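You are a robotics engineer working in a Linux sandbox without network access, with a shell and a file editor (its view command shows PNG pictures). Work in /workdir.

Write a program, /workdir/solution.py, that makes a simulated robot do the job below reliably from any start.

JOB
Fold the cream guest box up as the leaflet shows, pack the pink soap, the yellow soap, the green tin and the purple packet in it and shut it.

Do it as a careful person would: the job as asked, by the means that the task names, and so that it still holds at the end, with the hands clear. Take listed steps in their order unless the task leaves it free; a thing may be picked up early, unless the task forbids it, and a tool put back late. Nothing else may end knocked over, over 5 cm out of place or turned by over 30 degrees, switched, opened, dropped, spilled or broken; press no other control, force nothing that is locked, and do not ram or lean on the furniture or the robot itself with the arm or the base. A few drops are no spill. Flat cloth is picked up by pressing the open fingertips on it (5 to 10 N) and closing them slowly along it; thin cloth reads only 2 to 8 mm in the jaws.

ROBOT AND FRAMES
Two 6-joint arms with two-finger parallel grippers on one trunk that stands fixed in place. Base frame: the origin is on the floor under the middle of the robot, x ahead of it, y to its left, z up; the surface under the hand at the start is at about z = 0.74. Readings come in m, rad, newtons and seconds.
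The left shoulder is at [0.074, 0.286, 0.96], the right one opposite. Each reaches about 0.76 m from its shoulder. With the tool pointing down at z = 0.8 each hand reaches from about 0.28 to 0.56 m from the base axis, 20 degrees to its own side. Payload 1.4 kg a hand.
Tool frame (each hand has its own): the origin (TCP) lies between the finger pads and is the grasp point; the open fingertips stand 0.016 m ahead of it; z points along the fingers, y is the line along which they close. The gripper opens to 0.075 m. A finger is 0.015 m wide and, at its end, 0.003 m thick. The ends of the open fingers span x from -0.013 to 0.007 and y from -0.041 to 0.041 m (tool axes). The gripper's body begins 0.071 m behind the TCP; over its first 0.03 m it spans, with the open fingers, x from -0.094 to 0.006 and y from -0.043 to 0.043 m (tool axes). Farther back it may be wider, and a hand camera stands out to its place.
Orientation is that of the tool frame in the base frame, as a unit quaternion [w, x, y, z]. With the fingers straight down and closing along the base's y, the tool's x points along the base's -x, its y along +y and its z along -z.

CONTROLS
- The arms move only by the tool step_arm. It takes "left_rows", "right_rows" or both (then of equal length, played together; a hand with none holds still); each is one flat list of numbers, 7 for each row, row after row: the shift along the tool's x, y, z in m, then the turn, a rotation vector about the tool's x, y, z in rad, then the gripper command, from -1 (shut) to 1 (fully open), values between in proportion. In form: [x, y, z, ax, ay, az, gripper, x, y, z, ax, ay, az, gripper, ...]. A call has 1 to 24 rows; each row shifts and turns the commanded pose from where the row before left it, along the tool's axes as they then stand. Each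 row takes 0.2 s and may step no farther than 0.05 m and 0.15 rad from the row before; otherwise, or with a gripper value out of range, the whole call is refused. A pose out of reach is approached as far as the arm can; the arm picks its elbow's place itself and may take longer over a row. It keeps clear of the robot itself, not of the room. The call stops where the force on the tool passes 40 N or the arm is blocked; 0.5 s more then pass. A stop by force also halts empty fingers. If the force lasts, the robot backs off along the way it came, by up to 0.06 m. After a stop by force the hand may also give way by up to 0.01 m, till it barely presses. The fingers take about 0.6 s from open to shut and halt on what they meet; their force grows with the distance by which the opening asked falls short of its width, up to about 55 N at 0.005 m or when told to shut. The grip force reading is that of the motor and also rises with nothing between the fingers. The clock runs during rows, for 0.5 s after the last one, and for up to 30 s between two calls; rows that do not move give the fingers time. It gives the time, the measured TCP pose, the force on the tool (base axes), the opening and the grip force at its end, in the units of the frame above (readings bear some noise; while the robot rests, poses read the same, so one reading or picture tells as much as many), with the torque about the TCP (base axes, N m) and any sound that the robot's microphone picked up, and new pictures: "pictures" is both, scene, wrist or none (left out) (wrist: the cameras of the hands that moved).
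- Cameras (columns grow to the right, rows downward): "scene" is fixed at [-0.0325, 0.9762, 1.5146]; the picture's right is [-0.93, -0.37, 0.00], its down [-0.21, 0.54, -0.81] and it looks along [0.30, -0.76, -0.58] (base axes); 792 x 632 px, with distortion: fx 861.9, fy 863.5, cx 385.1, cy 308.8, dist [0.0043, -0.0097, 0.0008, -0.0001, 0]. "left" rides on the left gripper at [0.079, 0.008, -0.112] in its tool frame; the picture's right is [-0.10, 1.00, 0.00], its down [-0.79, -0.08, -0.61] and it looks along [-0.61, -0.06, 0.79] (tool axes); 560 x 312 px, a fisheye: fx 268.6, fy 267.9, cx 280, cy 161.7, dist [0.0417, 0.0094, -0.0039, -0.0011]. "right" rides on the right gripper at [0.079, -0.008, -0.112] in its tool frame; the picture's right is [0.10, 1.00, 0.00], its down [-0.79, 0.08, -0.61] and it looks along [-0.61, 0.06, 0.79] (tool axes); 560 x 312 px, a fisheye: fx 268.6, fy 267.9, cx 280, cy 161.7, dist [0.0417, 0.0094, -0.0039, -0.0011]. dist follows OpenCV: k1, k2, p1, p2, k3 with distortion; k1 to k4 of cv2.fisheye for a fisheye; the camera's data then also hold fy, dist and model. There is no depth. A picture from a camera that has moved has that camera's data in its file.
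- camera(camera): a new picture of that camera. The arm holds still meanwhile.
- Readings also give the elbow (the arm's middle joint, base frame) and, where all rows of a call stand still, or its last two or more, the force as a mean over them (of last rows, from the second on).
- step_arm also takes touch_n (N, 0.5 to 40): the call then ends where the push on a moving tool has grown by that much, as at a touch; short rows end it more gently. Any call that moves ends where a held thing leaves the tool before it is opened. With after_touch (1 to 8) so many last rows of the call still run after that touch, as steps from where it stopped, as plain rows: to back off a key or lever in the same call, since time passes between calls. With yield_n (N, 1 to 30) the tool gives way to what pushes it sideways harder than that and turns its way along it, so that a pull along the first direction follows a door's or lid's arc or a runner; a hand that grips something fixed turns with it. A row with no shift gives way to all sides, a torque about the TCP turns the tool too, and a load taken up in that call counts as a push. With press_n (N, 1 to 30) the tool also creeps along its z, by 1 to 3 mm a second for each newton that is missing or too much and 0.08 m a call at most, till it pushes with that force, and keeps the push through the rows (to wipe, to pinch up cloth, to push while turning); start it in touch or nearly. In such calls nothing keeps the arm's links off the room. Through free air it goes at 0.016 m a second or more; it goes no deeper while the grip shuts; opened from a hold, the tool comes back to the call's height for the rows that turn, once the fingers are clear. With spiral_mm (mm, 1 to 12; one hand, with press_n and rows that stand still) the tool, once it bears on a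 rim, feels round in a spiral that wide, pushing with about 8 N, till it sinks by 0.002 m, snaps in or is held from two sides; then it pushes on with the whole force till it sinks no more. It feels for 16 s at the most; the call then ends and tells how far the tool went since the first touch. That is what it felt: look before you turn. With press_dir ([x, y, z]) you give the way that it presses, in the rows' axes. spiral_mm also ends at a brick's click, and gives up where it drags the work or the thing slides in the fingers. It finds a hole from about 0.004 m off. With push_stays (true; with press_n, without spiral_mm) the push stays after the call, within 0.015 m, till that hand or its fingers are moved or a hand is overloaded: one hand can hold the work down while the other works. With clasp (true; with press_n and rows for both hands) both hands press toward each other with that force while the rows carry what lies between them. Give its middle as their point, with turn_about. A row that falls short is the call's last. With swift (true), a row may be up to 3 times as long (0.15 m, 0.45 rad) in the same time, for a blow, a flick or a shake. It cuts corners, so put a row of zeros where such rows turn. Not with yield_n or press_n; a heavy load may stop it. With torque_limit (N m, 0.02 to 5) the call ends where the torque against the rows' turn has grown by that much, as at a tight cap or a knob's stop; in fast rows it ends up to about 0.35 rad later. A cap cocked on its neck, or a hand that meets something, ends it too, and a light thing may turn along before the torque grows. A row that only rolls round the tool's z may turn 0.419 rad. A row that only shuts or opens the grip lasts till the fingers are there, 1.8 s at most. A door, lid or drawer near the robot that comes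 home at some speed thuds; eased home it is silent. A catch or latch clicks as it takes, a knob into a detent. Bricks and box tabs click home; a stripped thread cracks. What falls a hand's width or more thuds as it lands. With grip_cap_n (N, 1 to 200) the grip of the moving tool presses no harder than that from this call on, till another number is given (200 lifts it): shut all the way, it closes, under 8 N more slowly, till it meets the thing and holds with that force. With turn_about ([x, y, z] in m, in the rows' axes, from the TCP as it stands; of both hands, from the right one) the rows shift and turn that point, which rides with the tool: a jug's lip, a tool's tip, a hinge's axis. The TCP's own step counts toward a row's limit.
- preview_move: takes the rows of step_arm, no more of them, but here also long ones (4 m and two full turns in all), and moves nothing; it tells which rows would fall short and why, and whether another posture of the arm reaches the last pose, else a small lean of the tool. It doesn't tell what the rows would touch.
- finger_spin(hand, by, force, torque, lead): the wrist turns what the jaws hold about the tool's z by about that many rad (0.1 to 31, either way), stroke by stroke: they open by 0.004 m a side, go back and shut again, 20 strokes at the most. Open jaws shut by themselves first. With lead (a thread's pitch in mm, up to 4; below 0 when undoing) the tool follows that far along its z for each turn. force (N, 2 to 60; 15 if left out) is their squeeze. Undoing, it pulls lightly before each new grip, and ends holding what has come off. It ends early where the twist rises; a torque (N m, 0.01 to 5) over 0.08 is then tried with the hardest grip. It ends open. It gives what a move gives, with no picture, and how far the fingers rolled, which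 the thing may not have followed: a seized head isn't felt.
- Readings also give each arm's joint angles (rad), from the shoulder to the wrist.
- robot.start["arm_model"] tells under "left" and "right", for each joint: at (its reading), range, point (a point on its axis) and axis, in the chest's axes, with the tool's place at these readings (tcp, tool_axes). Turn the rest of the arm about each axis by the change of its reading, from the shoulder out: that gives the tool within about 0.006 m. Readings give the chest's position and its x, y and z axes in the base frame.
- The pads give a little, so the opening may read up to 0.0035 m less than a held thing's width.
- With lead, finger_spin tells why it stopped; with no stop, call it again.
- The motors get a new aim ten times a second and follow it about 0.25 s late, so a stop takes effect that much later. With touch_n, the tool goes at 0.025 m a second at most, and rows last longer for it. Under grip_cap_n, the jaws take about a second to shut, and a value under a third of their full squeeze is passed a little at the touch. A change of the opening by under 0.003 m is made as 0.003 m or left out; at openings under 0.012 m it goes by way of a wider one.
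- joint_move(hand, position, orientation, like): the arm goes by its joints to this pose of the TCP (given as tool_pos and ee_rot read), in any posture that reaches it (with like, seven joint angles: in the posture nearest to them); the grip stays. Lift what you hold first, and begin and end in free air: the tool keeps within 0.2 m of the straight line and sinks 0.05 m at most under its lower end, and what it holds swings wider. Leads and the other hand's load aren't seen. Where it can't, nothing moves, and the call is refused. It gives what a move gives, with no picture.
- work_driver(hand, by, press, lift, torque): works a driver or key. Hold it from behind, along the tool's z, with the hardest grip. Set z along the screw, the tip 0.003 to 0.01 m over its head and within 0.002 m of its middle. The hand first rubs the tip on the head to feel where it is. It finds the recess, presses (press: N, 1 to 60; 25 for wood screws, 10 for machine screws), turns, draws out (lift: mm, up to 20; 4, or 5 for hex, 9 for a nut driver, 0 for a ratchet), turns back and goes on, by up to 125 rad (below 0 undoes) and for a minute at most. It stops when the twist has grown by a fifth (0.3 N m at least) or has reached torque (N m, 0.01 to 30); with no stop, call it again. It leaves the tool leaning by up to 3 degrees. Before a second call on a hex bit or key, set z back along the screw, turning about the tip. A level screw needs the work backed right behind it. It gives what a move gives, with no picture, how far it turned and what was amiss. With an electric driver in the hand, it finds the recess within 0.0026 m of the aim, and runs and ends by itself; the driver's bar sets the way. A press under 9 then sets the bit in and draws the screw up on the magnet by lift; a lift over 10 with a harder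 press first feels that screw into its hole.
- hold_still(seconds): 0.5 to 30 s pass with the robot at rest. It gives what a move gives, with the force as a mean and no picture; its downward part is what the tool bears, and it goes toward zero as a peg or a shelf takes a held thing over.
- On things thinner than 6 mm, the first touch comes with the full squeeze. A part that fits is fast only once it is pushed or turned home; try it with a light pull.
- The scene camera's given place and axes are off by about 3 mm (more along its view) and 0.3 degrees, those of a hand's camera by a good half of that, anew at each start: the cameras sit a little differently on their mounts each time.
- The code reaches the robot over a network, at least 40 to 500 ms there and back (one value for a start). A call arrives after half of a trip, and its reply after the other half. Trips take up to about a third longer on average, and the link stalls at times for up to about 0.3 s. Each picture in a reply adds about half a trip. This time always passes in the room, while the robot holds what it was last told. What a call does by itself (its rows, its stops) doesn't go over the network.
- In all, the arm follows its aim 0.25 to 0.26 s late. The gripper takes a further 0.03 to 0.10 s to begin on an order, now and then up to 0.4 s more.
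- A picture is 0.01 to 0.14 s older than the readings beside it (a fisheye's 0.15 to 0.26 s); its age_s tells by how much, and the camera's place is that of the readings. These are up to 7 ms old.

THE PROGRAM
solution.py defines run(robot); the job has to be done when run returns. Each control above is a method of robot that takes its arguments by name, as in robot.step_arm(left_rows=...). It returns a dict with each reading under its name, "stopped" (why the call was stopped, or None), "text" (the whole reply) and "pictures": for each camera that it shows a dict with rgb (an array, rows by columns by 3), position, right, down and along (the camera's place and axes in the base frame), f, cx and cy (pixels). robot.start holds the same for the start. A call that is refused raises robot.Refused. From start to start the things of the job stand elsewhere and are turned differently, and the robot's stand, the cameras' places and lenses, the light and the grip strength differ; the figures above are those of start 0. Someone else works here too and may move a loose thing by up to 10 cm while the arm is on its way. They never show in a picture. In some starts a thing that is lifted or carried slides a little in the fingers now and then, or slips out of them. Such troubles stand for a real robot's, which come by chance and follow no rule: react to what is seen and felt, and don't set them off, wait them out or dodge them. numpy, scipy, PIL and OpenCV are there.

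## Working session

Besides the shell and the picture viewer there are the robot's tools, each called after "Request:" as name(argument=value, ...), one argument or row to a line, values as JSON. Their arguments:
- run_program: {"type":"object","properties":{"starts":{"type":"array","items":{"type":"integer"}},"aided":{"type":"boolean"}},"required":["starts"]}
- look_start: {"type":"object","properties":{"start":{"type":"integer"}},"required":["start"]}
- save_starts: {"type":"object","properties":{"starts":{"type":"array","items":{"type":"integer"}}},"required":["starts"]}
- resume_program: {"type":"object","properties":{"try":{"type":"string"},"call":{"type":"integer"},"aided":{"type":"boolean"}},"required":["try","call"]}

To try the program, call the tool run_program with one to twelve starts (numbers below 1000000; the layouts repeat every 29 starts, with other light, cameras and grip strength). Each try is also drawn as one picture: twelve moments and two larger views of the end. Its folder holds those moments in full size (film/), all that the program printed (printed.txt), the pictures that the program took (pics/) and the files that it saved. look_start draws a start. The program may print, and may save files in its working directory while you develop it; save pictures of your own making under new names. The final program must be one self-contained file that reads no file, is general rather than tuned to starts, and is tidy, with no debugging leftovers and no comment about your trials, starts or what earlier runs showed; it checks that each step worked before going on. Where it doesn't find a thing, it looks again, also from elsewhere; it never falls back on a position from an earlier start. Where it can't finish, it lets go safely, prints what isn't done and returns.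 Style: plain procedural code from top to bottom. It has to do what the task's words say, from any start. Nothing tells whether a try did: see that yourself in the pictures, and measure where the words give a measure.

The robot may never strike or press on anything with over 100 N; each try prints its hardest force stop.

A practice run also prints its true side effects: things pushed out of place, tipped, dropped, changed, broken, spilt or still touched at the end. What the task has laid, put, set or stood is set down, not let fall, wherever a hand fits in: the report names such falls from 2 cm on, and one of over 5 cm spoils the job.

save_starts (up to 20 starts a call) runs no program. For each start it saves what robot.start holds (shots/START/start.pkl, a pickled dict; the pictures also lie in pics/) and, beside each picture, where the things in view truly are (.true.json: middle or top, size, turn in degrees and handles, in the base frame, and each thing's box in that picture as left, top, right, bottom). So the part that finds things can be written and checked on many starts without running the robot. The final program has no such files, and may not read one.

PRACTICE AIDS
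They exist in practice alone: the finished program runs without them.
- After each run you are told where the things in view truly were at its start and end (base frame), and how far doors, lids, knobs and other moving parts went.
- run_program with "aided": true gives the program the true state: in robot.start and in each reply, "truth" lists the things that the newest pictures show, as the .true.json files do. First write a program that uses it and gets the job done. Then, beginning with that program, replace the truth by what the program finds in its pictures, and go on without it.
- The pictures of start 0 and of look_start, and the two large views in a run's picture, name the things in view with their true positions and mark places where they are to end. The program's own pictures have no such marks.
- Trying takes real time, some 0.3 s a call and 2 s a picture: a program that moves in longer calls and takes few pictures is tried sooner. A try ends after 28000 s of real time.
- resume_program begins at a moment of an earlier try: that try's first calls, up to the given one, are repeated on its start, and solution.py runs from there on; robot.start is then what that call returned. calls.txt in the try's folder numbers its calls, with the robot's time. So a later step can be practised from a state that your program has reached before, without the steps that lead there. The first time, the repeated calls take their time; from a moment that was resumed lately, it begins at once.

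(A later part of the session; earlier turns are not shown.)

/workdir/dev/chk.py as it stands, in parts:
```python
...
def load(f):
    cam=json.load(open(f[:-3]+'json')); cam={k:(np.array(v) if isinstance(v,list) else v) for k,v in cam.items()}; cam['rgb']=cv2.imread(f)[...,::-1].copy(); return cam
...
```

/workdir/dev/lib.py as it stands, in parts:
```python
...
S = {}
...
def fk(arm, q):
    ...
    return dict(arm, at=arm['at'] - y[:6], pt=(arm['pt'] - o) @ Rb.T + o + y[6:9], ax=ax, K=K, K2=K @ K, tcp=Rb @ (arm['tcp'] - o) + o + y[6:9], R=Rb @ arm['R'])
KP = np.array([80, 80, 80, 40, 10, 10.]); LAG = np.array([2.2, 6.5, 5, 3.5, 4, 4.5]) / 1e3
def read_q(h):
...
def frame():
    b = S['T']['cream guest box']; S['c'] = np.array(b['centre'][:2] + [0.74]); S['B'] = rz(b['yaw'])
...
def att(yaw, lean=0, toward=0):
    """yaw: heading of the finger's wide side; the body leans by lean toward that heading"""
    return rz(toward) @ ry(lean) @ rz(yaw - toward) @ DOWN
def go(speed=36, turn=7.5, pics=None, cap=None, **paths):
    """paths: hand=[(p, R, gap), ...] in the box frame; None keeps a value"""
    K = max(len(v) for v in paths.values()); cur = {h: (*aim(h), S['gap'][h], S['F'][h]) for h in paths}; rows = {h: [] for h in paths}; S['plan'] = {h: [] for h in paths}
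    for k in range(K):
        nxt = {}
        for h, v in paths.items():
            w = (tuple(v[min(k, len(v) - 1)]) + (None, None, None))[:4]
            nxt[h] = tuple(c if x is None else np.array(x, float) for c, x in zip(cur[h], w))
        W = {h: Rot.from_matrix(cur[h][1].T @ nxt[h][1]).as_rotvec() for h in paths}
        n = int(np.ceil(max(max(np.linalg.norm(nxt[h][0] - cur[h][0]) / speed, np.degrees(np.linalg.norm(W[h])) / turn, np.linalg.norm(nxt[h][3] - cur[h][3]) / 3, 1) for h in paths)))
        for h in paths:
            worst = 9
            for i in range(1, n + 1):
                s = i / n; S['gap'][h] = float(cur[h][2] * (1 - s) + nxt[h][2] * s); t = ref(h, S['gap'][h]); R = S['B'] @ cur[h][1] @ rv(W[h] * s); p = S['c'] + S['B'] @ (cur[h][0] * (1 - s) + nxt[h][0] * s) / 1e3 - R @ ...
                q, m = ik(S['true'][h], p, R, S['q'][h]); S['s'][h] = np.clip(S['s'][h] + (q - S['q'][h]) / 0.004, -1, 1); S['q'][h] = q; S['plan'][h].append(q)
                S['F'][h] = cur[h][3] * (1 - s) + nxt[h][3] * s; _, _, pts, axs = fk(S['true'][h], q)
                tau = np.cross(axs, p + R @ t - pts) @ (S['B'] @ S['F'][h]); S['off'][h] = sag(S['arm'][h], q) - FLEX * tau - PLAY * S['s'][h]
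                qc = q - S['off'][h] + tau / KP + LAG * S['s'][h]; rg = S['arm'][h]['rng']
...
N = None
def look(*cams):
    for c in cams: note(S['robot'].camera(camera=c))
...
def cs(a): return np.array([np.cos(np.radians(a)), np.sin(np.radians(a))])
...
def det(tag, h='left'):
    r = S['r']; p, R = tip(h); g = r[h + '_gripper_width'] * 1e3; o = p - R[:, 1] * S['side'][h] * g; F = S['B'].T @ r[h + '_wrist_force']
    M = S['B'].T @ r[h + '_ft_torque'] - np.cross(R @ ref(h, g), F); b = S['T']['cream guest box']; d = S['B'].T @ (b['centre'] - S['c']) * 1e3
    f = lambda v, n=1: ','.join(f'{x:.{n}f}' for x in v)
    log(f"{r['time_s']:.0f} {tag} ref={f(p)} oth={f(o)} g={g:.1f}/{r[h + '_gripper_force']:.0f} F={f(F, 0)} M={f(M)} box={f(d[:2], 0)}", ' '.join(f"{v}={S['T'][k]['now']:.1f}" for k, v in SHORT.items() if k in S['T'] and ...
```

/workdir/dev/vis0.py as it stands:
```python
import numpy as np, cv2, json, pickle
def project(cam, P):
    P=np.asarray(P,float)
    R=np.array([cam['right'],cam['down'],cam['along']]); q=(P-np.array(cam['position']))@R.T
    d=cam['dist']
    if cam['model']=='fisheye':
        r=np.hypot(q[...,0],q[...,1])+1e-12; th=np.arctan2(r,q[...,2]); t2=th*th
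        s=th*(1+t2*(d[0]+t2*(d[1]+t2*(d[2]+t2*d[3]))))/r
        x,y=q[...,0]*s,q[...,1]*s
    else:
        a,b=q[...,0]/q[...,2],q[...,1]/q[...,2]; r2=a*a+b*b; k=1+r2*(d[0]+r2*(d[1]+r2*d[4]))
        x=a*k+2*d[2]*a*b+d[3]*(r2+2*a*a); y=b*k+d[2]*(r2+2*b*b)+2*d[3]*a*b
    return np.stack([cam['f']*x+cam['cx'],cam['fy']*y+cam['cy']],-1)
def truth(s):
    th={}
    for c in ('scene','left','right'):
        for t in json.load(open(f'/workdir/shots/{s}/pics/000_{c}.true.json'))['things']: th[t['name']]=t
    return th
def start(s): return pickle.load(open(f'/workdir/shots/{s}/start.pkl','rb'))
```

```bash
cd /workdir && cut -c1-110 runs/023*/log.txt; python3 - <<'E'
import glob
exec(open('dev/lib.py').read())
arms,tr=pickle.load(open(glob.glob('runs/023*/trace.pkl')[0],'rb'))
for t in tr:
    p,R,pts,axs=fk(arms[t['h']],t['q']); tau=-(np.cross(axs,p-pts)@t['W'][:3]+axs@t['W'][3:])
    print(((t['qc']-t['q'])*1e3).round().astype(int),tau.round(2).tolist())
E
```

```text
8 [4, 0, -15] ref=-29.4,288.8,2.3 oth=-1.4,288.7,12.8 g=29.9/0 F=-8,-2,22 M=0.0,-0.0,0.0 box=0,0 
9 [8, 0, -15] ref=-30.5,288.3,1.9 oth=-2.1,288.1,12.4 g=30.3/0 F=-9,-0,18 M=0.0,-0.1,-0.0 box=0,0 
11 [12, 0, -15] ref=-31.3,287.6,1.6 oth=-2.7,287.4,11.6 g=30.3/1 F=-9,0,15 M=0.2,-0.1,0.1 box=0,0 
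12 [16, 0, -15] ref=10.5,265.1,9.3 oth=37.1,262.9,22.9 g=29.9/0 F=0,-0,2 M=-0.0,0.1,0.0 box=0,0 
14 [8, 0, -15] ref=10.7,265.5,4.9 oth=36.8,263.5,18.7 g=29.6/0 F=2,-2,8 M=-0.1,0.0,0.0 box=0,0 
15 [0, 0, -15] ref=9.8,265.5,4.6 oth=35.4,264.0,18.6 g=29.2/0 F=2,-5,14 M=-0.1,0.0,-0.0 box=-0,1 
16 [-4, 0, -15] ref=7.4,268.0,4.8 oth=32.8,266.8,19.0 g=29.1/0 F=2,-6,14 M=-0.0,-0.0,0.0 box=-1,3 
18 [-8, 0, -15] ref=5.5,270.9,5.1 oth=30.8,270.2,19.2 g=28.9/0 F=2,-6,18 M=-0.1,-0.1,-0.1 box=-1,6 
19 [-12, 0, -15] ref=5.7,271.9,6.0 oth=30.6,271.4,20.3 g=28.7/0 F=5,-6,20 M=-0.2,-0.0,-0.1 box=-1,6 
20 [-16, 0, -15] ref=0.4,276.3,3.3 oth=25.4,276.2,17.2 g=28.6/0 F=6,-7,20 M=-0.1,-0.1,-0.0 box=0,11 
22 [-8, 0, -15] ref=0.5,276.5,5.4 oth=26.0,276.2,19.4 g=29.1/0 F=2,-6,18 M=-0.1,-0.1,0.0 box=0,11 
24 [0, 0, -15] ref=1.2,276.7,5.7 oth=27.3,275.9,19.3 g=29.4/0 F=2,-4,11 M=0.0,0.0,0.0 box=0,11 
25 [0, 4, -15] ref=-1.3,281.4,5.5 oth=25.0,280.6,18.8 g=29.4/0 F=1,-5,12 M=-0.1,-0.0,-0.0 box=0,16 
26 [0, 8, -15] ref=-12.9,304.6,5.8 oth=14.0,304.3,18.1 g=29.6/0 F=1,-3,10 M=-0.2,-0.0,-0.0 box=1,38 
28 [0, 12, -15] ref=-29.9,325.2,3.7 oth=-2.3,325.6,14.4 g=29.6/0 F=1,-6,12 M=-0.1,0.0,0.0 box=0,52 
29 [0, 16, -15] ref=-34.4,328.3,3.7 oth=-6.4,328.8,13.8 g=29.8/0 F=2,-6,6 M=-0.1,-0.0,-0.0 box=0,52 
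31 [0, 8, -15] ref=-33.4,327.6,3.9 oth=-5.4,328.1,14.3 g=29.8/0 F=-0,1,10 M=-0.2,-0.0,-0.0 box=0,52 
32 [0, 0, -15] ref=-31.8,325.0,3.9 oth=-3.9,325.4,14.3 g=29.8/0 F=-2,7,14 M=-0.1,0.0,-0.1 box=0,52 
33 [0, -4, -15] ref=-31.4,324.9,4.4 oth=-3.5,325.4,15.0 g=29.9/0 F=-3,10,13 M=-0.0,0.1,-0.1 box=0,52 
35 [0, -8, -15] ref=-30.6,324.7,4.3 oth=-2.8,325.2,15.2 g=29.9/0 F=-5,13,17 M=-0.1,-0.0,-0.1 box=0,52 
36 [0, -12, -15] ref=-31.8,321.4,3.4 oth=-4.0,322.0,14.3 g=29.9/0 F=-5,14,16 M=0.0,0.0,-0.1 box=0,52 
38 [0, -16, -15] ref=-29.7,316.5,3.4 oth=-2.1,317.0,14.6 g=29.9/0 F=-5,15,17 M=0.0,0.1,-0.1 box=0,52 
39 [0, -8, -15] ref=-28.9,318.2,4.4 oth=-1.3,318.7,15.7 g=29.8/0 F=-4,10,16 M=-0.1,-0.0,-0.1 box=0,52 
41 [0, 0, -15] ref=-30.2,318.7,4.0 oth=-2.5,319.1,14.8 g=29.8/0 F=-3,4,12 M=-0.1,-0.0,-0.0 box=0,52 
[-1  6 -4  5 -2 -8] [-0.07, 0.86, 0.79, 0.28, -0.04, 0.01]
[  0  83  35  41 -40  17] [-0.63, 6.94, 2.22, 0.19, -0.31, 0.17]
[  2  71  18  10 -69   2] [0.58, 5.57, 1.1, -0.27, -0.81, -0.09]
[ 10  60  -3 -20 -98 -13] [1.14, 3.99, -0.01, -0.67, -0.96, -0.14]
[  19   46  -10  -72 -121  -23] [1.43, 3.17, -0.65, -0.95, -1.18, -0.23]
[ -2  19   1 -19 -19 -12] [-0.09, 0.79, 0.62, 0.24, 0.03, 0.04]
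[-14  26  26  75  43  19] [-0.81, 2.9, 2.17, 0.93, 0.46, 0.15]
[-29  50  47 158  99  35] [-1.92, 5.09, 3.55, 1.54, 1.05, 0.28]
[-30  66  49 210 126  44] [-2.38, 5.17, 3.41, 1.52, 1.25, 0.28]
[-35  79  65 238 143  45] [-2.5, 6.55, 4.27, 1.94, 1.31, 0.44]
[-43  93  74 285 165  54] [-2.95, 7.75, 6.0, 2.8, 1.57, 0.55]
[-47  99  89 313 171  59] [-3.17, 7.83, 6.09, 2.86, 1.61, 0.52]
[-30  86  54 243 115  37] [-2.14, 6.13, 3.95, 1.77, 1.05, 0.31]
[-12  63  36 152  62  26] [-1.6, 3.95, 2.85, 1.25, 0.73, 0.25]
[-27  58  32 133 107  20] [-1.82, 4.14, 2.52, 1.02, 0.91, 0.17]
[-21  51  28 114  82  19] [-1.17, 3.49, 2.4, 1.02, 0.47, 0.17]
[-16  36  21  87  56  16] [-2.09, 3.78, 1.94, 0.66, 0.65, 0.11]
[-31  32  17  62 102   9] [-2.16, 1.98, 1.23, 0.49, 0.89, 0.1]
[  0  41  30  87 -32  18] [0.26, 3.56, 2.26, 0.87, -0.5, 0.13]
[  25   49   44  109 -168   27] [2.47, 4.96, 3.27, 1.29, -1.82, 0.28]
[  41   55   46  128 -237   31] [3.64, 4.63, 3.17, 1.26, -2.47, 0.3]
[  57   59   51  146 -302   33] [4.93, 5.79, 3.84, 1.57, -3.21, 0.28]
[  71   66   50  159 -362   34] [5.22, 5.45, 3.48, 1.4, -3.41, 0.28]
[  84   75   52  171 -408   41] [5.61, 5.8, 3.96, 1.64, -3.63, 0.32]
[  53   68   40  152 -274   29] [3.92, 5.5, 3.49, 1.41, -2.61, 0.26]
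[  22   58   35  111 -139   21] [1.52, 3.94, 2.17, 0.8, -1.22, 0.14]
```

```bash
cd /workdir
sed -i 's/KP = np.array(\[80, 80, 80, 40, 10, 10.\])/KP = np.array([80, 80, 80, 10, 10, 10.])/' dev/lib.py
python3 - <<'E'
s=open('/workdir/dev/lib.py').read()
s=s.replace("np.linalg.norm(nxt[h][3] - cur[h][3]) / 3, 1)","np.linalg.norm((nxt[h][3] - cur[h][3]) @ cur[h][1] / [2.5, 2.5, 6]), 1)")
open('/workdir/dev/lib.py','w').write(s)
E
cat > dev/e3.py <<'E'
def side(sg,var,press=20,y=0):
    out=0 if sg>0 else 180; yaw=-90; L=39; h='left'; frame()
    S['side'][h]=-sg*np.sign(att(yaw)[0,1])
    P=lambda d,z=2.7:[sg*(86.5-d),y,z]
    def at(a,d,gap=None,F=None):
        e=np.array([d,-3.2])+L*cs(a); return (P(d),att(yaw,-np.degrees(np.arctan2(e[1],e[0])),out),gap or np.linalg.norm(e),F)
    d=12 if var=='A' else 24
    go(left=[(P(d+4,60),att(yaw,np.degrees(3.2/(d+L+4)),out),d+L+10)]); go(left=[(P(d+4,12),)])
    go(left=[(P(d+4),),(N,N,N,[0,0,-3])],speed=4); det('down')
    go(left=[at(0,d+2,d+L),(N,),(N,)]); det('touch')
    go(left=[(N,N,N,[-sg*2,0,-press])]); det('press')
    if var=='A':
        go(left=[at(0.8,d-1),at(1.6,d-4),at(1.6,d-8),(N,)]); det('squeeze')
        for aa in ((5,10),(15,20),(25,30),(35,40)):
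            go(left=[at(a,4,43) for a in aa],turn=4); det(f'A {aa}')
    else:
        go(left=[at(a,d) for a,d in ((1,22.5),(2,21),(4,19.5),(7,18),(11,16.5),(15,15),(19,13.5),(24,12),(29,10.5),(34,9),(39,7.5))]); det('B')
    go(left=[(N,N,70),(N,),(N,N,N,[0,0,0]),(P(25,20),),(N,att(yaw,2,out))]); det('free')
def main(robot):
    for sg,v in zip((-1,1),'AB' if S['key']==.377 else 'BA'): side(sg,v)
E
cat dev/lib.py dev/e3.py > solution.py; for n in 0 7; do python3 dev/dry.py $n | grep -v '^q'; done
```

```text
calls 18 time 35
calls 18 time 34
```

Request:
run_program(
  starts=[0,7],
  aided=true,
)

```text
start 0: the program ran to its end; ended at 38 s after 18 calls; force stops 0; side effects: none; picture: runs/024_start0/film.png
truly, at the start (base frame, m): cream guest box middle [0.377, 0.099, 0.741], turned -10.0 degrees; pink soap middle [0.31, -0.202, 0.756], turned -114.0 degrees; cream guest box inside top [0.377, 0.101, 0.743], turned -10.0 degrees; yellow soap middle [0.277, -0.279, 0.756], turned -114.0 degrees; green tin middle [0.38, -0.232, 0.755], turned -114.0 degrees; purple packet middle [0.346, -0.309, 0.756], turned -114.0 degrees; cream guest box left front ear middle [0.257, 0.032, 0.741], turned to -0.0 degrees (shut 90.0, open 0.0); cream guest box left side middle [0.272, 0.118, 0.741], turned to 0.0 degrees (shut 90.0, open 0.0); cream guest box front wall middle [0.362, 0.014, 0.741], turned to -0.0 degrees (shut 90.0, open 0.0); cream guest box wall top middle [0.358, -0.008, 0.741], turned to -0.0 degrees (shut 90.0, open 0.0); cream guest box inner wall middle [0.354, -0.03, 0.741], turned to 0.0 degrees (shut 90.0, open 0.0); cherry wood tray middle [0.328, -0.256, 0.746], turned -114.0 degrees; cream guest box left back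 ear middle [0.287, 0.202, 0.741], turned to 0.0 degrees (shut 90.0, open 0.0); cream guest box back wall middle [0.392, 0.184, 0.741], turned to -0.0 degrees (shut 90.0, open 0.0); cream guest box right front ear middle [0.466, -0.005, 0.741], turned to -0.0 degrees (shut 90.0, open 0.0); cream guest box right side middle [0.481, 0.081, 0.741], turned to 0.0 degrees (shut 90.0, open 0.0)
truly, at the end (base frame, m): cream guest box middle [0.376, 0.099, 0.742], turned -10.0 degrees; pink soap middle [0.31, -0.202, 0.756], turned -114.0 degrees; cream guest box inside top [0.376, 0.101, 0.743], turned -10.0 degrees; yellow soap middle [0.277, -0.279, 0.756], turned -114.0 degrees; green tin middle [0.38, -0.232, 0.755], turned -114.0 degrees; purple packet middle [0.346, -0.309, 0.756], turned -114.0 degrees; cream guest box right side middle [0.48, 0.08, 0.742], turned to 0.0 degrees (shut 90.0, open 0.0); cream guest box right front ear middle [0.464, -0.006, 0.742], turned to 0.0 degrees (shut 90.0, open 0.0); cream guest box right back ear middle [0.495, 0.164, 0.742], turned to 0.0 degrees (shut 90.0, open 0.0); cream guest box front wall middle [0.36, 0.014, 0.742], turned to 0.1 degrees (shut 90.0, open 0.0); cream guest box back wall middle [0.391, 0.184, 0.742], turned to -0.0 degrees (shut 90.0, open 0.0); cream guest box wall top middle [0.356, -0.008, 0.742], turned to -0.0 degrees (shut 90.0, open 0.0); cream guest box inner wall middle [0.352, -0.03, 0.742], turned to -0.0 degrees (shut 90.0, open 0.0); cream guest box right lid wing middle [0.501, 0.249, 0.742], turned to 0.0 degrees (shut 90.0, open 0.0); cream guest box lid middle [0.406, 0.264, 0.742], turned to -0.0 degrees (shut 90.0, open 0.0); cream guest box left side middle [0.272, 0.118, 0.744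], turned to 7.4 degrees (shut 90.0, open 0.0)
truly, parts that move: cream guest box left front ear turns from 90 (shut) to 0 (open) degrees: -0 at the start, -0 to -0 on the way, 0 at the end; cream guest box left side turns from 90 (shut) to 0 (open) degrees: 0 at the start, 0 to 19.5 on the way, 7.4 at the end; cream guest box front wall turns from 90 (shut) to 0 (open) degrees: -0 at the start, -0 to 0.1 on the way, 0.1 at the end; cream guest box wall top turns from 90 (shut) to 0 (open) degrees: -0 at the start, -0 to -0 on the way, -0 at the end; cream guest box inner wall turns from 90 (shut) to 0 (open) degrees: 0 at the start, 0 to 0 on the way, -0 at the end; cream guest box left back ear turns from 90 (shut) to 0 (open) degrees: 0 at the start, 0 to 0 on the way, 0 at the end; cream guest box back wall turns from 90 (shut) to 0 (open) degrees: -0 at the start, -0 to -0 on the way, -0 at the end; cream guest box right front ear turns from 90 (shut) to 0 (open) degrees: -0 at the start, -0 to -0 on the way, 0 at the end

start 7: the program ran to its end; ended at 33 s after 18 calls; force stops 0; side effects: none; picture: runs/024_start7/film.png
truly, at the start (base frame, m): cream guest box middle [0.403, 0.089, 0.741], turned 25.0 degrees; pink soap middle [0.398, -0.178, 0.756], turned -123.0 degrees; cream guest box inside top [0.403, 0.091, 0.743], turned 25.0 degrees; yellow soap middle [0.352, -0.249, 0.756], turned -123.0 degrees; green tin middle [0.462, -0.219, 0.755], turned -123.0 degrees; purple packet middle [0.416, -0.29, 0.756], turned -123.0 degrees; cream guest box left side middle [0.307, 0.045, 0.741], turned to 0.0 degrees (shut 90.0, open 0.0); cream guest box left back ear middle [0.272, 0.123, 0.741], turned to 0.0 degrees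 (shut 90.0, open 0.0); cherry wood tray middle [0.407, -0.234, 0.746], turned -123.0 degrees; cream guest box back wall middle [0.368, 0.168, 0.741], turned to -0.0 degrees (shut 90.0, open 0.0); cream guest box left front ear middle [0.344, -0.034, 0.741], turned to -0.0 degrees (shut 90.0, open 0.0); cream guest box front wall middle [0.439, 0.011, 0.741], turned to -0.0 degrees (shut 90.0, open 0.0); cream guest box wall top middle [0.449, -0.01, 0.741], turned to -0.0 degrees (shut 90.0, open 0.0); cream guest box left lid wing middle [0.245, 0.203, 0.741], turned to 0.0 degrees (shut 90.0, open 0.0); cream guest box inner wall middle [0.458, -0.03, 0.741], turned to 0.0 degrees (shut 90.0, open 0.0); cream guest box lid middle [0.334, 0.241, 0.741], turned to 0.0 degrees (shut 90.0, open 0.0)
truly, at the end (base frame, m): cream guest box middle [0.404, 0.09, 0.742], turned 25.0 degrees; pink soap middle [0.398, -0.178, 0.756], turned -123.0 degrees; cream guest box inside top [0.404, 0.091, 0.743], turned 25.0 degrees; yellow soap middle [0.352, -0.249, 0.756], turned -123.0 degrees; green tin middle [0.462, -0.219, 0.755], turned -123.0 degrees; purple packet middle [0.416, -0.29, 0.756], turned -123.0 degrees; cream guest box right side middle [0.501, 0.135, 0.743], turned to 4.4 degrees (shut 90.0, open 0.0); cream guest box right front ear middle [0.537, 0.055, 0.743], turned to 0.3 degrees (shut 90.0, open 0.0); cream guest box right back ear middle [0.464, 0.212, 0.743], turned to 0.1 degrees (shut 90.0, open 0.0); cream guest box front wall middle [0.441, 0.012, 0.742], turned to 0.4 degrees (shut 90.0, open 0.0); cream guest box back wall middle [0.368, 0.168, 0.742], turned to 0.0 degrees (shut 90.0, open 0.0); cream guest box wall top middle [0.45, -0.009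, 0.742], turned to -0.0 degrees (shut 90.0, open 0.0); cream guest box inner wall middle [0.46, -0.03, 0.742], turned to -0.0 degrees (shut 90.0, open 0.0); cream guest box right lid wing middle [0.42, 0.284, 0.742], turned to 0.0 degrees (shut 90.0, open 0.0); cream guest box lid middle [0.334, 0.241, 0.742], turned to -0.0 degrees (shut 90.0, open 0.0); cream guest box left side middle [0.308, 0.045, 0.742], turned to 0.0 degrees (shut 90.0, open 0.0)
truly, parts that move: cream guest box left side turns from 90 (shut) to 0 (open) degrees: 0 at the start, 0 to 0 on the way, 0 at the end; cream guest box left back ear turns from 90 (shut) to 0 (open) degrees: 0 at the start, 0 to 0 on the way, 0 at the end; cream guest box back wall turns from 90 (shut) to 0 (open) degrees: -0 at the start, -0 to -0 on the way, 0 at the end; cream guest box left front ear turns from 90 (shut) to 0 (open) degrees: -0 at the start, -0 to -0 on the way, 0 at the end; cream guest box front wall turns from 90 (shut) to 0 (open) degrees: -0 at the start, -0 to 0.4 on the way, 0.4 at the end; cream guest box wall top turns from 90 (shut) to 0 (open) degrees: -0 at the start, -0 to -0 on the way, -0 at the end; cream guest box left lid wing turns from 90 (shut) to 0 (open) degrees: 0 at the start, 0 to 0 on the way, 0 at the end; cream guest box inner wall turns from 90 (shut) to 0 (open) degrees: 0 at the start, 0 to 0 on the way, -0 at the end
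```

```bash
cd /workdir && tail -n 50 runs/024*/log.txt
```

```text
==> runs/024_start0/log.txt <==
7 down ref=-71.8,0.5,3.4 oth=-132.2,0.6,0.0 g=60.5/0 F=1,1,6 M=-0.1,0.4,-0.0 box=0,0 
8 touch ref=-76.4,0.6,2.8 oth=-126.8,0.8,0.5 g=50.5/0 F=-1,-0,5 M=-0.1,-0.0,-0.0 box=-1,-0 
10 press ref=-76.2,0.4,3.5 oth=-126.4,0.6,1.2 g=50.3/0 F=-3,-1,23 M=-0.1,-0.1,-0.0 box=-1,-0 
12 squeeze ref=-79.9,-0.7,3.2 oth=-125.3,-0.6,0.8 g=45.4/11 F=-1,0,20 M=-0.0,0.2,-0.0 box=0,0 
13 A (5, 10) ref=-80.1,-0.3,3.6 oth=-125.1,-0.1,6.9 g=45.1/8 F=-4,-1,20 M=0.0,-0.3,-0.0 box=0,0 LS=8.6
15 A (15, 20) ref=-80.5,-0.4,4.0 oth=-123.8,-0.2,14.3 g=44.5/5 F=-3,1,20 M=-0.0,-0.3,0.0 box=0,0 LS=19.5
17 A (25, 30) ref=-80.5,-0.5,4.5 oth=-119.6,-0.3,21.1 g=42.5/0 F=-4,0,23 M=-0.1,-0.2,0.0 box=0,0 LS=7.4
18 A (35, 40) ref=-80.4,-0.4,4.9 oth=-116.1,-0.3,27.5 g=42.3/0 F=-3,0,23 M=-0.1,-0.2,0.0 box=0,0 LS=7.4
22 free ref=-59.8,0.6,19.9 oth=-130.2,0.1,17.1 g=70.4/0 F=2,-2,-2 M=0.1,-0.0,0.1 box=0,0 LS=7.4
28 down ref=58.2,-0.5,3.9 oth=131.5,-0.5,0.5 g=73.3/0 F=-3,1,3 M=-0.0,-0.3,0.0 box=0,0 LS=7.4
30 touch ref=63.7,-1.5,3.3 oth=126.7,-1.6,0.8 g=63.1/0 F=1,-1,4 M=0.0,0.0,-0.0 box=0,0 LS=7.4
31 press ref=63.9,-1.5,4.4 oth=127.0,-1.5,2.2 g=63.1/0 F=-1,0,20 M=0.1,-0.1,0.0 box=0,0 LS=7.4
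34 B ref=67.3,-0.2,4.3 oth=107.2,-0.2,24.5 g=44.7/0 F=-1,-0,25 M=-0.0,0.0,-0.0 box=-3,0 LS=7.4
38 free ref=60.1,-1.0,20.5 oth=129.8,-1.5,17.7 g=69.7/0 F=-6,3,1 M=-0.0,-0.1,0.1 box=-1,-0 LS=7.4

==> runs/024_start7/log.txt <==
5 down ref=-57.8,-0.1,2.8 oth=-132.7,-0.1,-0.4 g=75.0/0 F=-0,2,4 M=-0.0,0.3,0.0 box=0,0 
7 touch ref=-62.7,-0.4,2.4 oth=-126.2,-0.4,-0.4 g=63.6/3 F=-2,1,5 M=-0.0,-0.0,-0.1 box=-1,-0 
8 press ref=-62.9,-0.9,2.6 oth=-126.2,-0.8,-0.1 g=63.3/4 F=-4,1,21 M=-0.0,-0.1,-0.1 box=-1,-0 
11 B ref=-70.6,-1.7,3.5 oth=-109.8,-1.0,23.9 g=44.2/0 F=-3,1,21 M=-0.1,-0.1,-0.0 box=4,1 
14 free ref=-60.5,0.8,19.2 oth=-130.8,0.9,16.9 g=70.3/0 F=1,-4,-1 M=0.1,-0.0,0.1 box=2,0 
19 down ref=68.8,1.2,3.9 oth=131.1,1.3,0.0 g=62.4/0 F=-2,0,4 M=-0.1,-0.3,0.0 box=0,0 
20 touch ref=75.4,1.0,2.5 oth=126.8,1.0,-0.0 g=51.5/0 F=-3,5,2 M=-0.1,-0.1,0.1 box=0,0 
22 press ref=75.4,-0.4,3.5 oth=126.5,-0.4,1.1 g=51.2/0 F=4,-0,20 M=-0.0,0.0,-0.1 box=0,0 
23 squeeze ref=78.6,-0.8,3.3 oth=122.7,-0.9,0.9 g=44.2/9 F=0,1,19 M=-0.1,-0.3,0.1 box=-1,0 
24 A (5, 10) ref=79.4,-0.5,3.7 oth=123.3,-0.5,6.8 g=44.0/8 F=5,-1,21 M=0.0,0.2,0.0 box=-1,0 RS=8.4
26 A (15, 20) ref=79.2,-0.7,4.1 oth=121.5,-0.6,14.0 g=43.4/4 F=3,-0,21 M=0.0,0.3,0.0 box=-1,0 RS=19.0
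27 A (25, 30) ref=78.7,-0.8,4.4 oth=117.6,-0.7,20.4 g=42.0/0 F=4,-0,19 M=-0.0,0.1,0.1 box=-1,0 RS=4.4
29 A (35, 40) ref=78.1,0.5,3.5 oth=113.5,0.4,25.5 g=41.7/0 F=2,-1,21 M=-0.1,0.2,-0.0 box=-1,0 RS=4.4
32 free ref=61.6,0.5,20.3 oth=131.3,0.6,17.9 g=69.7/0 F=-5,5,1 M=-0.0,-0.2,0.2 box=-1,0 RS=4.4
```

```bash
cd /workdir && cat > dev/e3.py <<'E'
def side(sg,press=14,y=0):
    out=0 if sg>0 else 180; yaw=-90; L=39; h='left'; frame()
    S['side'][h]=-sg*np.sign(att(yaw)[0,1])
    P=lambda d,z=2.7:[sg*(86.5-d),y,z]
    def at(a,d,gap=None,F=None):
        e=np.array([d,-3.4])+L*cs(a); return (P(d),att(yaw,-np.degrees(np.arctan2(e[1],e[0])),out),gap or np.linalg.norm(e),F)
    d=8
    go(left=[(P(d+4,60),att(yaw,np.degrees(3.4/(d+L+4)),out),d+L+10)]); go(left=[(P(d+4,12),)])
    go(left=[(P(d+4),),(N,N,N,[0,0,-3])],speed=4)
    go(left=[at(0,d+2,d+L),(N,),(N,),(N,N,N,[-sg*1.5,0,-press])]); det('press')
    g=d+L
    def tighten(lim):
        nonlocal g
        for i in range(3):
            if S['r']['left_gripper_force']>lim: break
            g-=3.1; go(left=[(P(max(g-L+2,0)),N,g),(N,)]); det('tighten')
    go(left=[at(1.2,d,g)]); tighten(5)
    for a in (10,18,26,34):
        go(left=[at(a,max(g-L+2,0),g)],turn=4); det(f'A {a}')
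        if a<30: tighten(5)
    go(left=[(N,N,72),(N,),(N,N,N,[0,0,0]),(P(27,12),),(N,att(yaw,1,out))]); det('free')
    frame()
    go(left=[(P(27),),(N,N,N,[-sg,0,-12])],speed=4)
    w=[]
    for a,lean in ((15,-1),(15,-1),(25,5),(35,11),(45,17),(55,22),(65,25),(75,25),(85,25),(95,25),(107,25),(107,25),(107,25)):
        e=np.array([24,-1.35])+39.5*cs(a); w.append((P(25),att(yaw,-lean,out),e@cs(lean)+1.35*np.sin(np.radians(a-lean))))
    go(left=w[:5]); det('half')
    go(left=w[5:]); det('up'); look('scene')
    go(left=[(N,N,50),(N,),(N,att(yaw,-10,out),N,[0,0,0]),(P(25,60),)]); det('done')
def main(robot):
    side(-1); side(1); look('scene')
E
cat dev/lib.py dev/e3.py > solution.py; for n in 0 7; do python3 dev/dry.py $n | grep -v '^q'; done
```

```text
calls 52 time 80
calls 52 time 79
```

Request:
run_program(
  starts=[0,7],
  aided=true,
)

```text
start 0: the program ran to its end; ended at 73 s after 43 calls; force stops 0; side effects: none; picture: runs/025_start0/film.png
truly, at the start (base frame, m): cream guest box middle [0.377, 0.099, 0.741], turned -10.0 degrees; pink soap middle [0.31, -0.202, 0.756], turned -114.0 degrees; cream guest box inside top [0.377, 0.101, 0.743], turned -10.0 degrees; yellow soap middle [0.277, -0.279, 0.756], turned -114.0 degrees; green tin middle [0.38, -0.232, 0.755], turned -114.0 degrees; purple packet middle [0.346, -0.309, 0.756], turned -114.0 degrees; cream guest box left front ear middle [0.257, 0.032, 0.741], turned to -0.0 degrees (shut 90.0, open 0.0); cream guest box left side middle [0.272, 0.118, 0.741], turned to 0.0 degrees (shut 90.0, open 0.0); cream guest box front wall middle [0.362, 0.014, 0.741], turned to -0.0 degrees (shut 90.0, open 0.0); cream guest box wall top middle [0.358, -0.008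, 0.741], turned to -0.0 degrees (shut 90.0, open 0.0); cream guest box inner wall middle [0.354, -0.03, 0.741], turned to 0.0 degrees (shut 90.0, open 0.0); cherry wood tray middle [0.328, -0.256, 0.746], turned -114.0 degrees; cream guest box left back ear middle [0.287, 0.202, 0.741], turned to 0.0 degrees (shut 90.0, open 0.0); cream guest box back wall middle [0.392, 0.184, 0.741], turned to -0.0 degrees (shut 90.0, open 0.0); cream guest box right front ear middle [0.466, -0.005, 0.741], turned to -0.0 degrees (shut 90.0, open 0.0); cream guest box right side middle [0.481, 0.081, 0.741], turned to 0.0 degrees (shut 90.0, open 0.0)
truly, at the end (base frame, m): cream guest box middle [0.372, 0.098, 0.742], turned -10.0 degrees; pink soap middle [0.31, -0.202, 0.756], turned -114.0 degrees; cream guest box inside top [0.373, 0.1, 0.743], turned -10.0 degrees; yellow soap middle [0.277, -0.279, 0.756], turned -114.0 degrees; green tin middle [0.38, -0.232, 0.755], turned -114.0 degrees; purple packet middle [0.346, -0.309, 0.756], turned -114.0 degrees; cream guest box right side middle [0.477, 0.079, 0.744], turned to 6.1 degrees (shut 90.0, open 0.0); cream guest box right front ear middle [0.461, -0.007, 0.744], turned to 0.0 degrees (shut 90.0, open 0.0); cream guest box right back ear middle [0.492, 0.163, 0.744], turned to 0.0 degrees (shut 90.0, open 0.0); cream guest box front wall middle [0.357, 0.013, 0.742], turned to 0.1 degrees (shut 90.0, open 0.0); cream guest box back wall middle [0.388, 0.183, 0.742], turned to 0.0 degrees (shut 90.0, open 0.0); cream guest box wall top middle [0.353, -0.009, 0.742], turned to -0.0 degrees (shut 90.0, open 0.0); cream guest box inner wall middle [0.349, -0.031, 0.742], turned to -0.0 degrees (shut 90.0, open 0.0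); cream guest box right lid wing middle [0.498, 0.248, 0.742], turned to 0.0 degrees (shut 90.0, open 0.0); cream guest box lid middle [0.403, 0.263, 0.742], turned to -0.0 degrees (shut 90.0, open 0.0); cream guest box left side middle [0.268, 0.117, 0.742], turned to 0.0 degrees (shut 90.0, open 0.0)
truly, parts that move: cream guest box left front ear turns from 90 (shut) to 0 (open) degrees: -0 at the start, -0 to -0 on the way, 0 at the end; cream guest box left side turns from 90 (shut) to 0 (open) degrees: 0 at the start, 0 to 9 on the way, 0 at the end; cream guest box front wall turns from 90 (shut) to 0 (open) degrees: -0 at the start, -0 to 0.1 on the way, 0.1 at the end; cream guest box wall top turns from 90 (shut) to 0 (open) degrees: -0 at the start, -0 to -0 on the way, -0 at the end; cream guest box inner wall turns from 90 (shut) to 0 (open) degrees: 0 at the start, 0 to 0 on the way, -0 at the end; cream guest box left back ear turns from 90 (shut) to 0 (open) degrees: 0 at the start, 0 to 0 on the way, 0 at the end; cream guest box back wall turns from 90 (shut) to 0 (open) degrees: -0 at the start, -0 to -0 on the way, 0 at the end; cream guest box right front ear turns from 90 (shut) to 0 (open) degrees: -0 at the start, -0 to -0 on the way, 0 at the end

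start 7: the program ran to its end; ended at 67 s after 48 calls; force stops 0; side effects: none; picture: runs/025_start7/film.png
truly, at the start (base frame, m): cream guest box middle [0.403, 0.089, 0.741], turned 25.0 degrees; pink soap middle [0.398, -0.178, 0.756], turned -123.0 degrees; cream guest box inside top [0.403, 0.091, 0.743], turned 25.0 degrees; yellow soap middle [0.352, -0.249, 0.756], turned -123.0 degrees; green tin middle [0.462, -0.219, 0.755], turned -123.0 degrees; purple packet middle [0.416, -0.29, 0.756], turned -123.0 degrees; cream guest box left side middle [0.307, 0.045, 0.741], turned to 0.0 degrees (shut 90.0, open 0.0); cream guest box left back ear middle [0.272, 0.123, 0.741], turned to 0.0 degrees (shut 90.0, open 0.0); cherry wood tray middle [0.407, -0.234, 0.746], turned -123.0 degrees; cream guest box back wall middle [0.368, 0.168, 0.741], turned to -0.0 degrees (shut 90.0, open 0.0); cream guest box left front ear middle [0.344, -0.034, 0.741], turned to -0.0 degrees (shut 90.0, open 0.0); cream guest box front wall middle [0.439, 0.011, 0.741], turned to -0.0 degrees (shut 90.0, open 0.0); cream guest box wall top middle [0.449, -0.01, 0.741], turned to -0.0 degrees (shut 90.0, open 0.0); cream guest box left lid wing middle [0.245, 0.203, 0.741], turned to 0.0 degrees (shut 90.0, open 0.0); cream guest box inner wall middle [0.458, -0.03, 0.741], turned to 0.0 degrees (shut 90.0, open 0.0); cream guest box lid middle [0.334, 0.241, 0.741], turned to 0.0 degrees (shut 90.0, open 0.0)
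truly, at the end (base frame, m): cream guest box middle [0.404, 0.087, 0.742], turned 25.0 degrees; pink soap middle [0.398, -0.178, 0.756], turned -123.0 degrees; cream guest box inside top [0.403, 0.088, 0.743], turned 25.0 degrees; yellow soap middle [0.352, -0.249, 0.756], turned -123.0 degrees; green tin middle [0.462, -0.219, 0.755], turned -123.0 degrees; purple packet middle [0.416, -0.29, 0.756], turned -123.0 degrees; cream guest box right side middle [0.501, 0.131, 0.742], turned to 0.6 degrees (shut 90.0, open 0.0); cream guest box right front ear middle [0.537, 0.051, 0.742], turned to 0.1 degrees (shut 90.0, open 0.0); cream guest box right back ear middle [0.465, 0.209, 0.742], turned to 0.0 degrees (shut 90.0, open 0.0); cream guest box front wall middle [0.44, 0.008, 0.742], turned to 0.1 degrees (shut 90.0, open 0.0); cream guest box back wall middle [0.368, 0.165, 0.742], turned to 0.0 degrees (shut 90.0, open 0.0); cream guest box wall top middle [0.45, -0.013, 0.742], turned to -0.0 degrees (shut 90.0, open 0.0); cream guest box inner wall middle [0.459, -0.033, 0.742], turned to -0.0 degrees (shut 90.0, open 0.0); cream guest box right lid wing middle [0.421, 0.281, 0.742], turned to 0.0 degrees (shut 90.0, open 0.0); cream guest box lid middle [0.335, 0.239, 0.742], turned to -0.0 degrees (shut 90.0, open 0.0); cream guest box left side middle [0.308, 0.043, 0.743], turned to 3.1 degrees (shut 90.0, open 0.0)
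truly, parts that move: cream guest box left side turns from 90 (shut) to 0 (open) degrees: 0 at the start, 0 to 16.3 on the way, 3.1 at the end; cream guest box left back ear turns from 90 (shut) to 0 (open) degrees: 0 at the start, 0 to 0 on the way, 0 at the end; cream guest box back wall turns from 90 (shut) to 0 (open) degrees: -0 at the start, -0 to -0 on the way, 0 at the end; cream guest box left front ear turns from 90 (shut) to 0 (open) degrees: -0 at the start, -0 to 0.4 on the way, 0.4 at the end; cream guest box front wall turns from 90 (shut) to 0 (open) degrees: -0 at the start, -0 to 0.1 on the way, 0.1 at the end; cream guest box wall top turns from 90 (shut) to 0 (open) degrees: -0 at the start, -0 to -0 on the way, -0 at the end; cream guest box left lid wing turns from 90 (shut) to 0 (open) degrees: 0 at the start, 0 to 0 on the way, 0 at the end; cream guest box inner wall turns from 90 (shut) to 0 (open) degrees: 0 at the start, 0 to 0 on the way, -0 at the end
```

```bash
cd /workdir && tail -n 50 runs/025*/log.txt
```

```text
==> runs/025_start0/log.txt <==
9 press ref=-80.8,0.8,3.0 oth=-127.6,1.0,0.5 g=46.9/0 F=-2,0,16 M=-0.1,-0.0,-0.1 box=-1,-0 
12 tighten ref=-81.0,0.8,3.2 oth=-126.1,1.0,1.1 g=45.1/6 F=-2,-0,15 M=0.0,-0.1,0.0 box=-1,-0 
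13 A 10 ref=-81.5,1.0,3.2 oth=-126.0,1.1,6.9 g=44.7/4 F=-4,2,16 M=-0.1,-0.2,-0.1 box=-1,-0 LS=9.0
14 tighten ref=-82.9,0.9,3.4 oth=-124.7,0.9,6.7 g=42.0/7 F=-1,-1,16 M=-0.0,-0.1,0.0 box=0,0 LS=7.4
16 A 18 ref=-83.4,0.6,3.6 oth=-122.8,0.6,11.8 g=40.3/0 F=-3,1,13 M=-0.1,-0.1,-0.0 box=0,0 
17 tighten ref=-83.4,0.4,3.5 oth=-119.8,0.5,10.9 g=37.1/0 F=-0,0,15 M=-0.1,-0.0,-0.0 box=0,0 
18 tighten ref=-83.6,0.4,3.4 oth=-116.7,0.6,10.0 g=33.7/0 F=-1,0,15 M=-0.1,-0.1,0.0 box=-1,-0 
20 tighten ref=-84.2,0.3,3.6 oth=-113.9,0.5,9.5 g=30.3/0 F=-2,1,15 M=-0.1,-0.1,-0.0 box=-1,-0 
21 A 26 ref=-84.5,-0.1,4.0 oth=-112.4,0.1,14.6 g=29.9/0 F=-3,2,17 M=-0.1,-0.2,-0.0 box=-1,-0 
23 tighten ref=-84.4,0.0,4.1 oth=-112.2,0.1,14.8 g=29.9/0 F=-2,1,15 M=-0.1,-0.1,-0.0 box=-1,-0 
24 tighten ref=-84.8,-0.1,3.9 oth=-107.4,-0.0,12.7 g=24.3/0 F=-3,-0,16 M=-0.1,-0.1,-0.1 box=-1,-0 
25 tighten ref=-85.0,-0.2,4.1 oth=-104.3,-0.1,11.5 g=20.7/0 F=-2,-1,16 M=-0.0,-0.1,-0.0 box=-1,-0 
27 A 34 ref=-84.9,-0.2,4.6 oth=-102.9,-0.1,14.6 g=20.6/0 F=-3,1,13 M=-0.0,-0.1,-0.0 box=-1,-0 
30 free ref=-59.8,0.4,11.5 oth=-131.4,0.3,10.4 g=71.6/0 F=2,-0,0 M=0.0,0.1,-0.0 box=-1,-0 
34 half ref=-63.6,0.3,3.9 oth=-118.1,0.4,20.7 g=57.1/0 F=-3,1,14 M=-0.1,-0.2,-0.0 box=-2,-0 
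37 up ref=-66.4,-0.5,4.2 oth=-90.7,-0.4,16.0 g=27.0/0 F=-2,0,14 M=-0.1,-0.1,-0.0 box=-4,-2 
40 done ref=-61.0,-0.5,60.9 oth=-110.3,-0.5,69.4 g=50.0/0 F=-1,0,-1 M=-0.0,-0.0,0.0 box=-4,-2 
47 press ref=79.4,-2.6,4.3 oth=126.0,-2.9,1.9 g=46.7/0 F=3,0,13 M=-0.0,0.1,-0.0 box=0,0 
50 tighten ref=79.6,-2.4,4.2 oth=125.2,-2.7,1.9 g=45.6/10 F=3,-1,14 M=0.0,0.0,-0.0 box=0,0 
51 A 10 ref=80.2,-2.3,4.6 oth=125.2,-2.4,8.1 g=45.2/8 F=5,-1,16 M=0.0,0.2,-0.1 box=0,0 RS=8.9
52 A 18 ref=80.3,-2.3,4.9 oth=124.4,-2.5,13.7 g=44.9/6 F=5,-1,16 M=0.0,0.3,-0.1 box=0,0 RS=17.2
54 A 26 ref=79.7,-1.8,5.0 oth=120.7,-1.8,18.4 g=43.2/0 F=2,-1,16 M=0.0,0.1,-0.1 box=0,0 RS=5.5
55 tighten ref=79.8,-1.8,4.4 oth=117.7,-2.0,16.6 g=39.8/0 F=0,0,16 M=0.0,-0.1,-0.0 box=0,0 RS=5.5
57 tighten ref=81.1,-1.0,5.2 oth=115.8,-1.1,16.1 g=36.4/0 F=-1,-0,17 M=-0.1,-0.0,-0.0 box=1,0 RS=5.5
58 tighten ref=81.2,-0.9,5.3 oth=115.9,-1.0,16.2 g=36.4/0 F=1,0,18 M=-0.1,0.0,-0.0 box=1,0 RS=5.5
59 A 34 ref=80.7,-1.4,5.4 oth=112.2,-1.5,22.8 g=36.0/0 F=0,-2,17 M=-0.1,0.1,-0.0 box=1,0 RS=5.5
63 free ref=58.5,0.5,12.3 oth=130.6,0.4,10.6 g=72.1/0 F=-5,2,1 M=-0.1,-0.2,0.1 box=1,0 RS=5.5
67 half ref=63.2,-2.9,5.1 oth=119.5,-3.0,22.9 g=59.0/0 F=3,-0,11 M=-0.0,0.1,-0.2 box=-1,1 RS=6.1
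70 up ref=65.4,-2.9,4.9 oth=90.1,-2.8,16.9 g=27.5/0 F=2,1,12 M=-0.1,0.1,-0.1 box=1,0 RS=6.1
72 done ref=62.7,-0.2,62.0 oth=111.5,-0.3,70.8 g=49.6/0 F=-1,-0,-2 M=-0.0,-0.0,-0.0 box=-1,-0 RS=6.1

==> runs/025_start7/log.txt <==
7 press ref=-81.2,0.4,2.6 oth=-127.9,0.6,-0.0 g=46.8/0 F=-2,-1,16 M=-0.0,-0.0,0.0 box=0,0 
9 tighten ref=-81.9,0.2,2.6 oth=-126.3,0.4,0.2 g=44.5/4 F=-3,-0,14 M=0.0,-0.1,-0.0 box=-1,-0 
10 tighten ref=-84.0,-0.0,2.5 oth=-125.2,0.1,0.6 g=41.2/4 F=-1,-0,13 M=-0.0,0.0,-0.1 box=0,0 
11 tighten ref=-84.8,0.2,2.6 oth=-124.3,0.3,0.7 g=39.5/8 F=0,-1,14 M=0.0,0.0,0.0 box=1,-0 
13 A 10 ref=-85.4,0.3,2.7 oth=-124.5,0.5,5.8 g=39.2/7 F=-4,1,13 M=0.0,-0.2,-0.1 box=1,-0 LS=8.1
14 A 18 ref=-85.4,0.3,2.8 oth=-123.4,0.5,11.2 g=38.9/5 F=-3,2,13 M=-0.1,-0.2,-0.0 box=1,-0 LS=16.3
15 tighten ref=-87.4,-0.2,2.9 oth=-120.9,0.0,10.6 g=34.4/0 F=-2,1,16 M=-0.0,-0.1,0.0 box=3,-0 
16 tighten ref=-87.2,-0.1,2.7 oth=-117.5,0.1,9.6 g=31.1/0 F=-2,1,15 M=-0.0,-0.0,-0.0 box=3,-0 
17 tighten ref=-87.8,-0.4,2.9 oth=-114.8,-0.2,9.0 g=27.7/0 F=-3,-0,16 M=-0.0,-0.1,-0.0 box=2,0 
18 A 26 ref=-87.5,-0.1,3.1 oth=-113.3,-0.1,13.2 g=27.7/0 F=-5,3,15 M=-0.1,-0.2,-0.1 box=2,0 
19 tighten ref=-87.7,-0.2,3.2 oth=-110.1,-0.1,11.9 g=24.1/0 F=-2,1,15 M=-0.1,-0.1,-0.0 box=2,-1 
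20 tighten ref=-87.6,-0.2,3.1 oth=-110.0,-0.2,12.0 g=24.1/0 F=-2,1,16 M=-0.1,-0.1,0.0 box=2,-1 
22 tighten ref=-88.3,-0.4,3.2 oth=-105.2,-0.4,9.8 g=18.2/0 F=-2,1,15 M=-0.1,-0.1,0.0 box=2,-1 
23 A 34 ref=-88.2,-0.6,3.4 oth=-104.0,-0.6,12.5 g=18.2/0 F=-3,2,14 M=-0.1,-0.1,0.0 box=2,-1 
26 free ref=-60.1,0.1,10.6 oth=-131.8,0.2,9.7 g=71.7/0 F=1,-2,-0 M=0.1,0.0,0.1 box=2,-1 
30 half ref=-64.7,2.1,3.0 oth=-121.3,2.1,20.8 g=59.4/0 F=-4,2,11 M=-0.1,-0.1,-0.0 box=-1,-0 LS=3.1
32 up ref=-66.9,1.4,3.6 oth=-91.9,1.4,15.6 g=27.7/0 F=-2,1,14 M=-0.2,-0.1,0.0 box=-4,-1 LS=3.1
34 done ref=-60.4,-0.4,61.0 oth=-109.4,-0.7,69.7 g=49.8/0 F=1,-4,-0 M=0.1,0.0,0.1 box=-3,-1 LS=3.1
41 press ref=78.9,-1.5,3.0 oth=125.6,-1.6,0.3 g=46.8/0 F=-2,3,13 M=-0.0,-0.6,0.0 box=0,0 LS=3.1
43 tighten ref=79.3,-1.6,3.3 oth=123.7,-1.5,1.1 g=44.5/5 F=2,-1,11 M=0.1,0.0,-0.0 box=0,0 LS=3.1
44 tighten ref=81.5,-1.6,3.1 oth=123.2,-1.6,1.0 g=41.7/7 F=-1,1,14 M=0.0,-0.1,0.0 box=-1,0 LS=3.1 RS=0.6
45 A 10 ref=81.5,-1.5,3.5 oth=122.8,-1.4,6.4 g=41.4/6 F=3,-2,15 M=0.1,0.2,-0.0 box=-1,0 LS=3.1 RS=8.3
46 A 18 ref=81.7,-1.7,3.8 oth=122.1,-1.7,12.0 g=41.2/5 F=4,-3,13 M=0.1,0.3,-0.0 box=-1,0 LS=3.1 RS=15.0
47 tighten ref=81.8,-1.7,3.3 oth=118.9,-1.6,10.6 g=37.8/0 F=-1,0,14 M=-0.0,-0.0,-0.0 box=-1,0 LS=3.1
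48 tighten ref=82.1,-1.9,3.6 oth=115.9,-1.8,10.0 g=34.4/0 F=2,0,15 M=0.0,0.1,-0.0 box=-1,0 LS=3.1
50 tighten ref=82.7,-1.6,3.4 oth=113.1,-1.6,9.5 g=31.1/0 F=2,-1,14 M=0.0,0.1,0.0 box=0,0 LS=3.1
51 A 26 ref=82.4,-1.9,3.9 oth=111.5,-1.9,14.9 g=31.1/0 F=2,-1,15 M=0.1,0.1,-0.0 box=0,0 LS=3.1
52 tighten ref=82.8,-1.8,3.9 oth=108.5,-1.9,13.4 g=27.4/0 F=1,1,15 M=-0.1,-0.0,-0.0 box=0,0 LS=3.1
53 tighten ref=83.4,-1.9,3.8 oth=105.7,-1.9,12.2 g=23.8/0 F=2,-0,15 M=-0.0,0.1,0.0 box=0,0 LS=3.1
54 tighten ref=83.3,-1.9,3.7 oth=105.5,-1.9,12.2 g=23.8/0 F=2,-1,15 M=0.0,0.1,-0.0 box=0,0 LS=3.1
56 A 34 ref=82.9,-2.3,4.2 oth=103.6,-2.4,16.0 g=23.8/0 F=2,-1,15 M=0.0,0.1,-0.0 box=0,0 LS=3.1
59 free ref=59.2,0.5,11.7 oth=131.2,0.4,10.4 g=72.0/0 F=-5,4,1 M=-0.1,-0.1,0.2 box=0,0 LS=3.1
62 half ref=62.3,-1.9,4.0 oth=117.4,-1.6,21.0 g=57.7/0 F=3,-1,10 M=0.0,0.1,-0.1 box=-1,0 LS=3.1 RS=0.6
65 up ref=65.4,-2.6,3.9 oth=89.9,-2.4,15.7 g=27.2/0 F=3,-1,13 M=-0.0,0.1,0.0 box=2,-1 LS=3.1 RS=0.6
67 done ref=62.9,-0.7,59.5 oth=112.2,-0.9,68.4 g=50.1/0 F=-1,0,-0 M=-0.0,-0.0,0.0 box=1,-0 LS=3.1 RS=0.6
```

```bash
cd /workdir
python3 - <<'E'
s=open('/workdir/dev/e3.py').read()
s=s.replace("press=14","press=27").replace("d=8\n","d=13\n").replace("tighten(5)\n    for a in (10,18,26,34)","tighten(12)\n    for a in (15,30,38,46)").replace("        if a<30: tighten(5)\n","")
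s=s.replace("go(left=[at(a,max(g-L+2,0),g)],turn=4)","go(left=[at(a,max(g-L+2,0),g,[-sg*1.5,0,-22])],turn=4)").replace("range(3)","range(4)")
s=s.replace("((15,-1),(15,-1),(25,5),(35,11),(45,17),(55,22),(65,25),","((25,0),(35,1),(45,4),(55,9),(65,16),").replace("(75,25),","(75,21),").replace("w[:5]","w[:4]").replace("w[5:]","w[4:]")
open('/workdir/dev/e3.py','w').write(s)
E
cat dev/lib.py dev/e3.py > solution.py; for n in 0 7; do python3 dev/dry.py $n | grep -v '^q'; done
```

```text
LIMIT left [-59.5   0.   12. ] -0.017450978114293525 [ 35.8  61.1  69.9  89.   73.5 -72.9]
calls 36 time 63
calls 36 time 62
```

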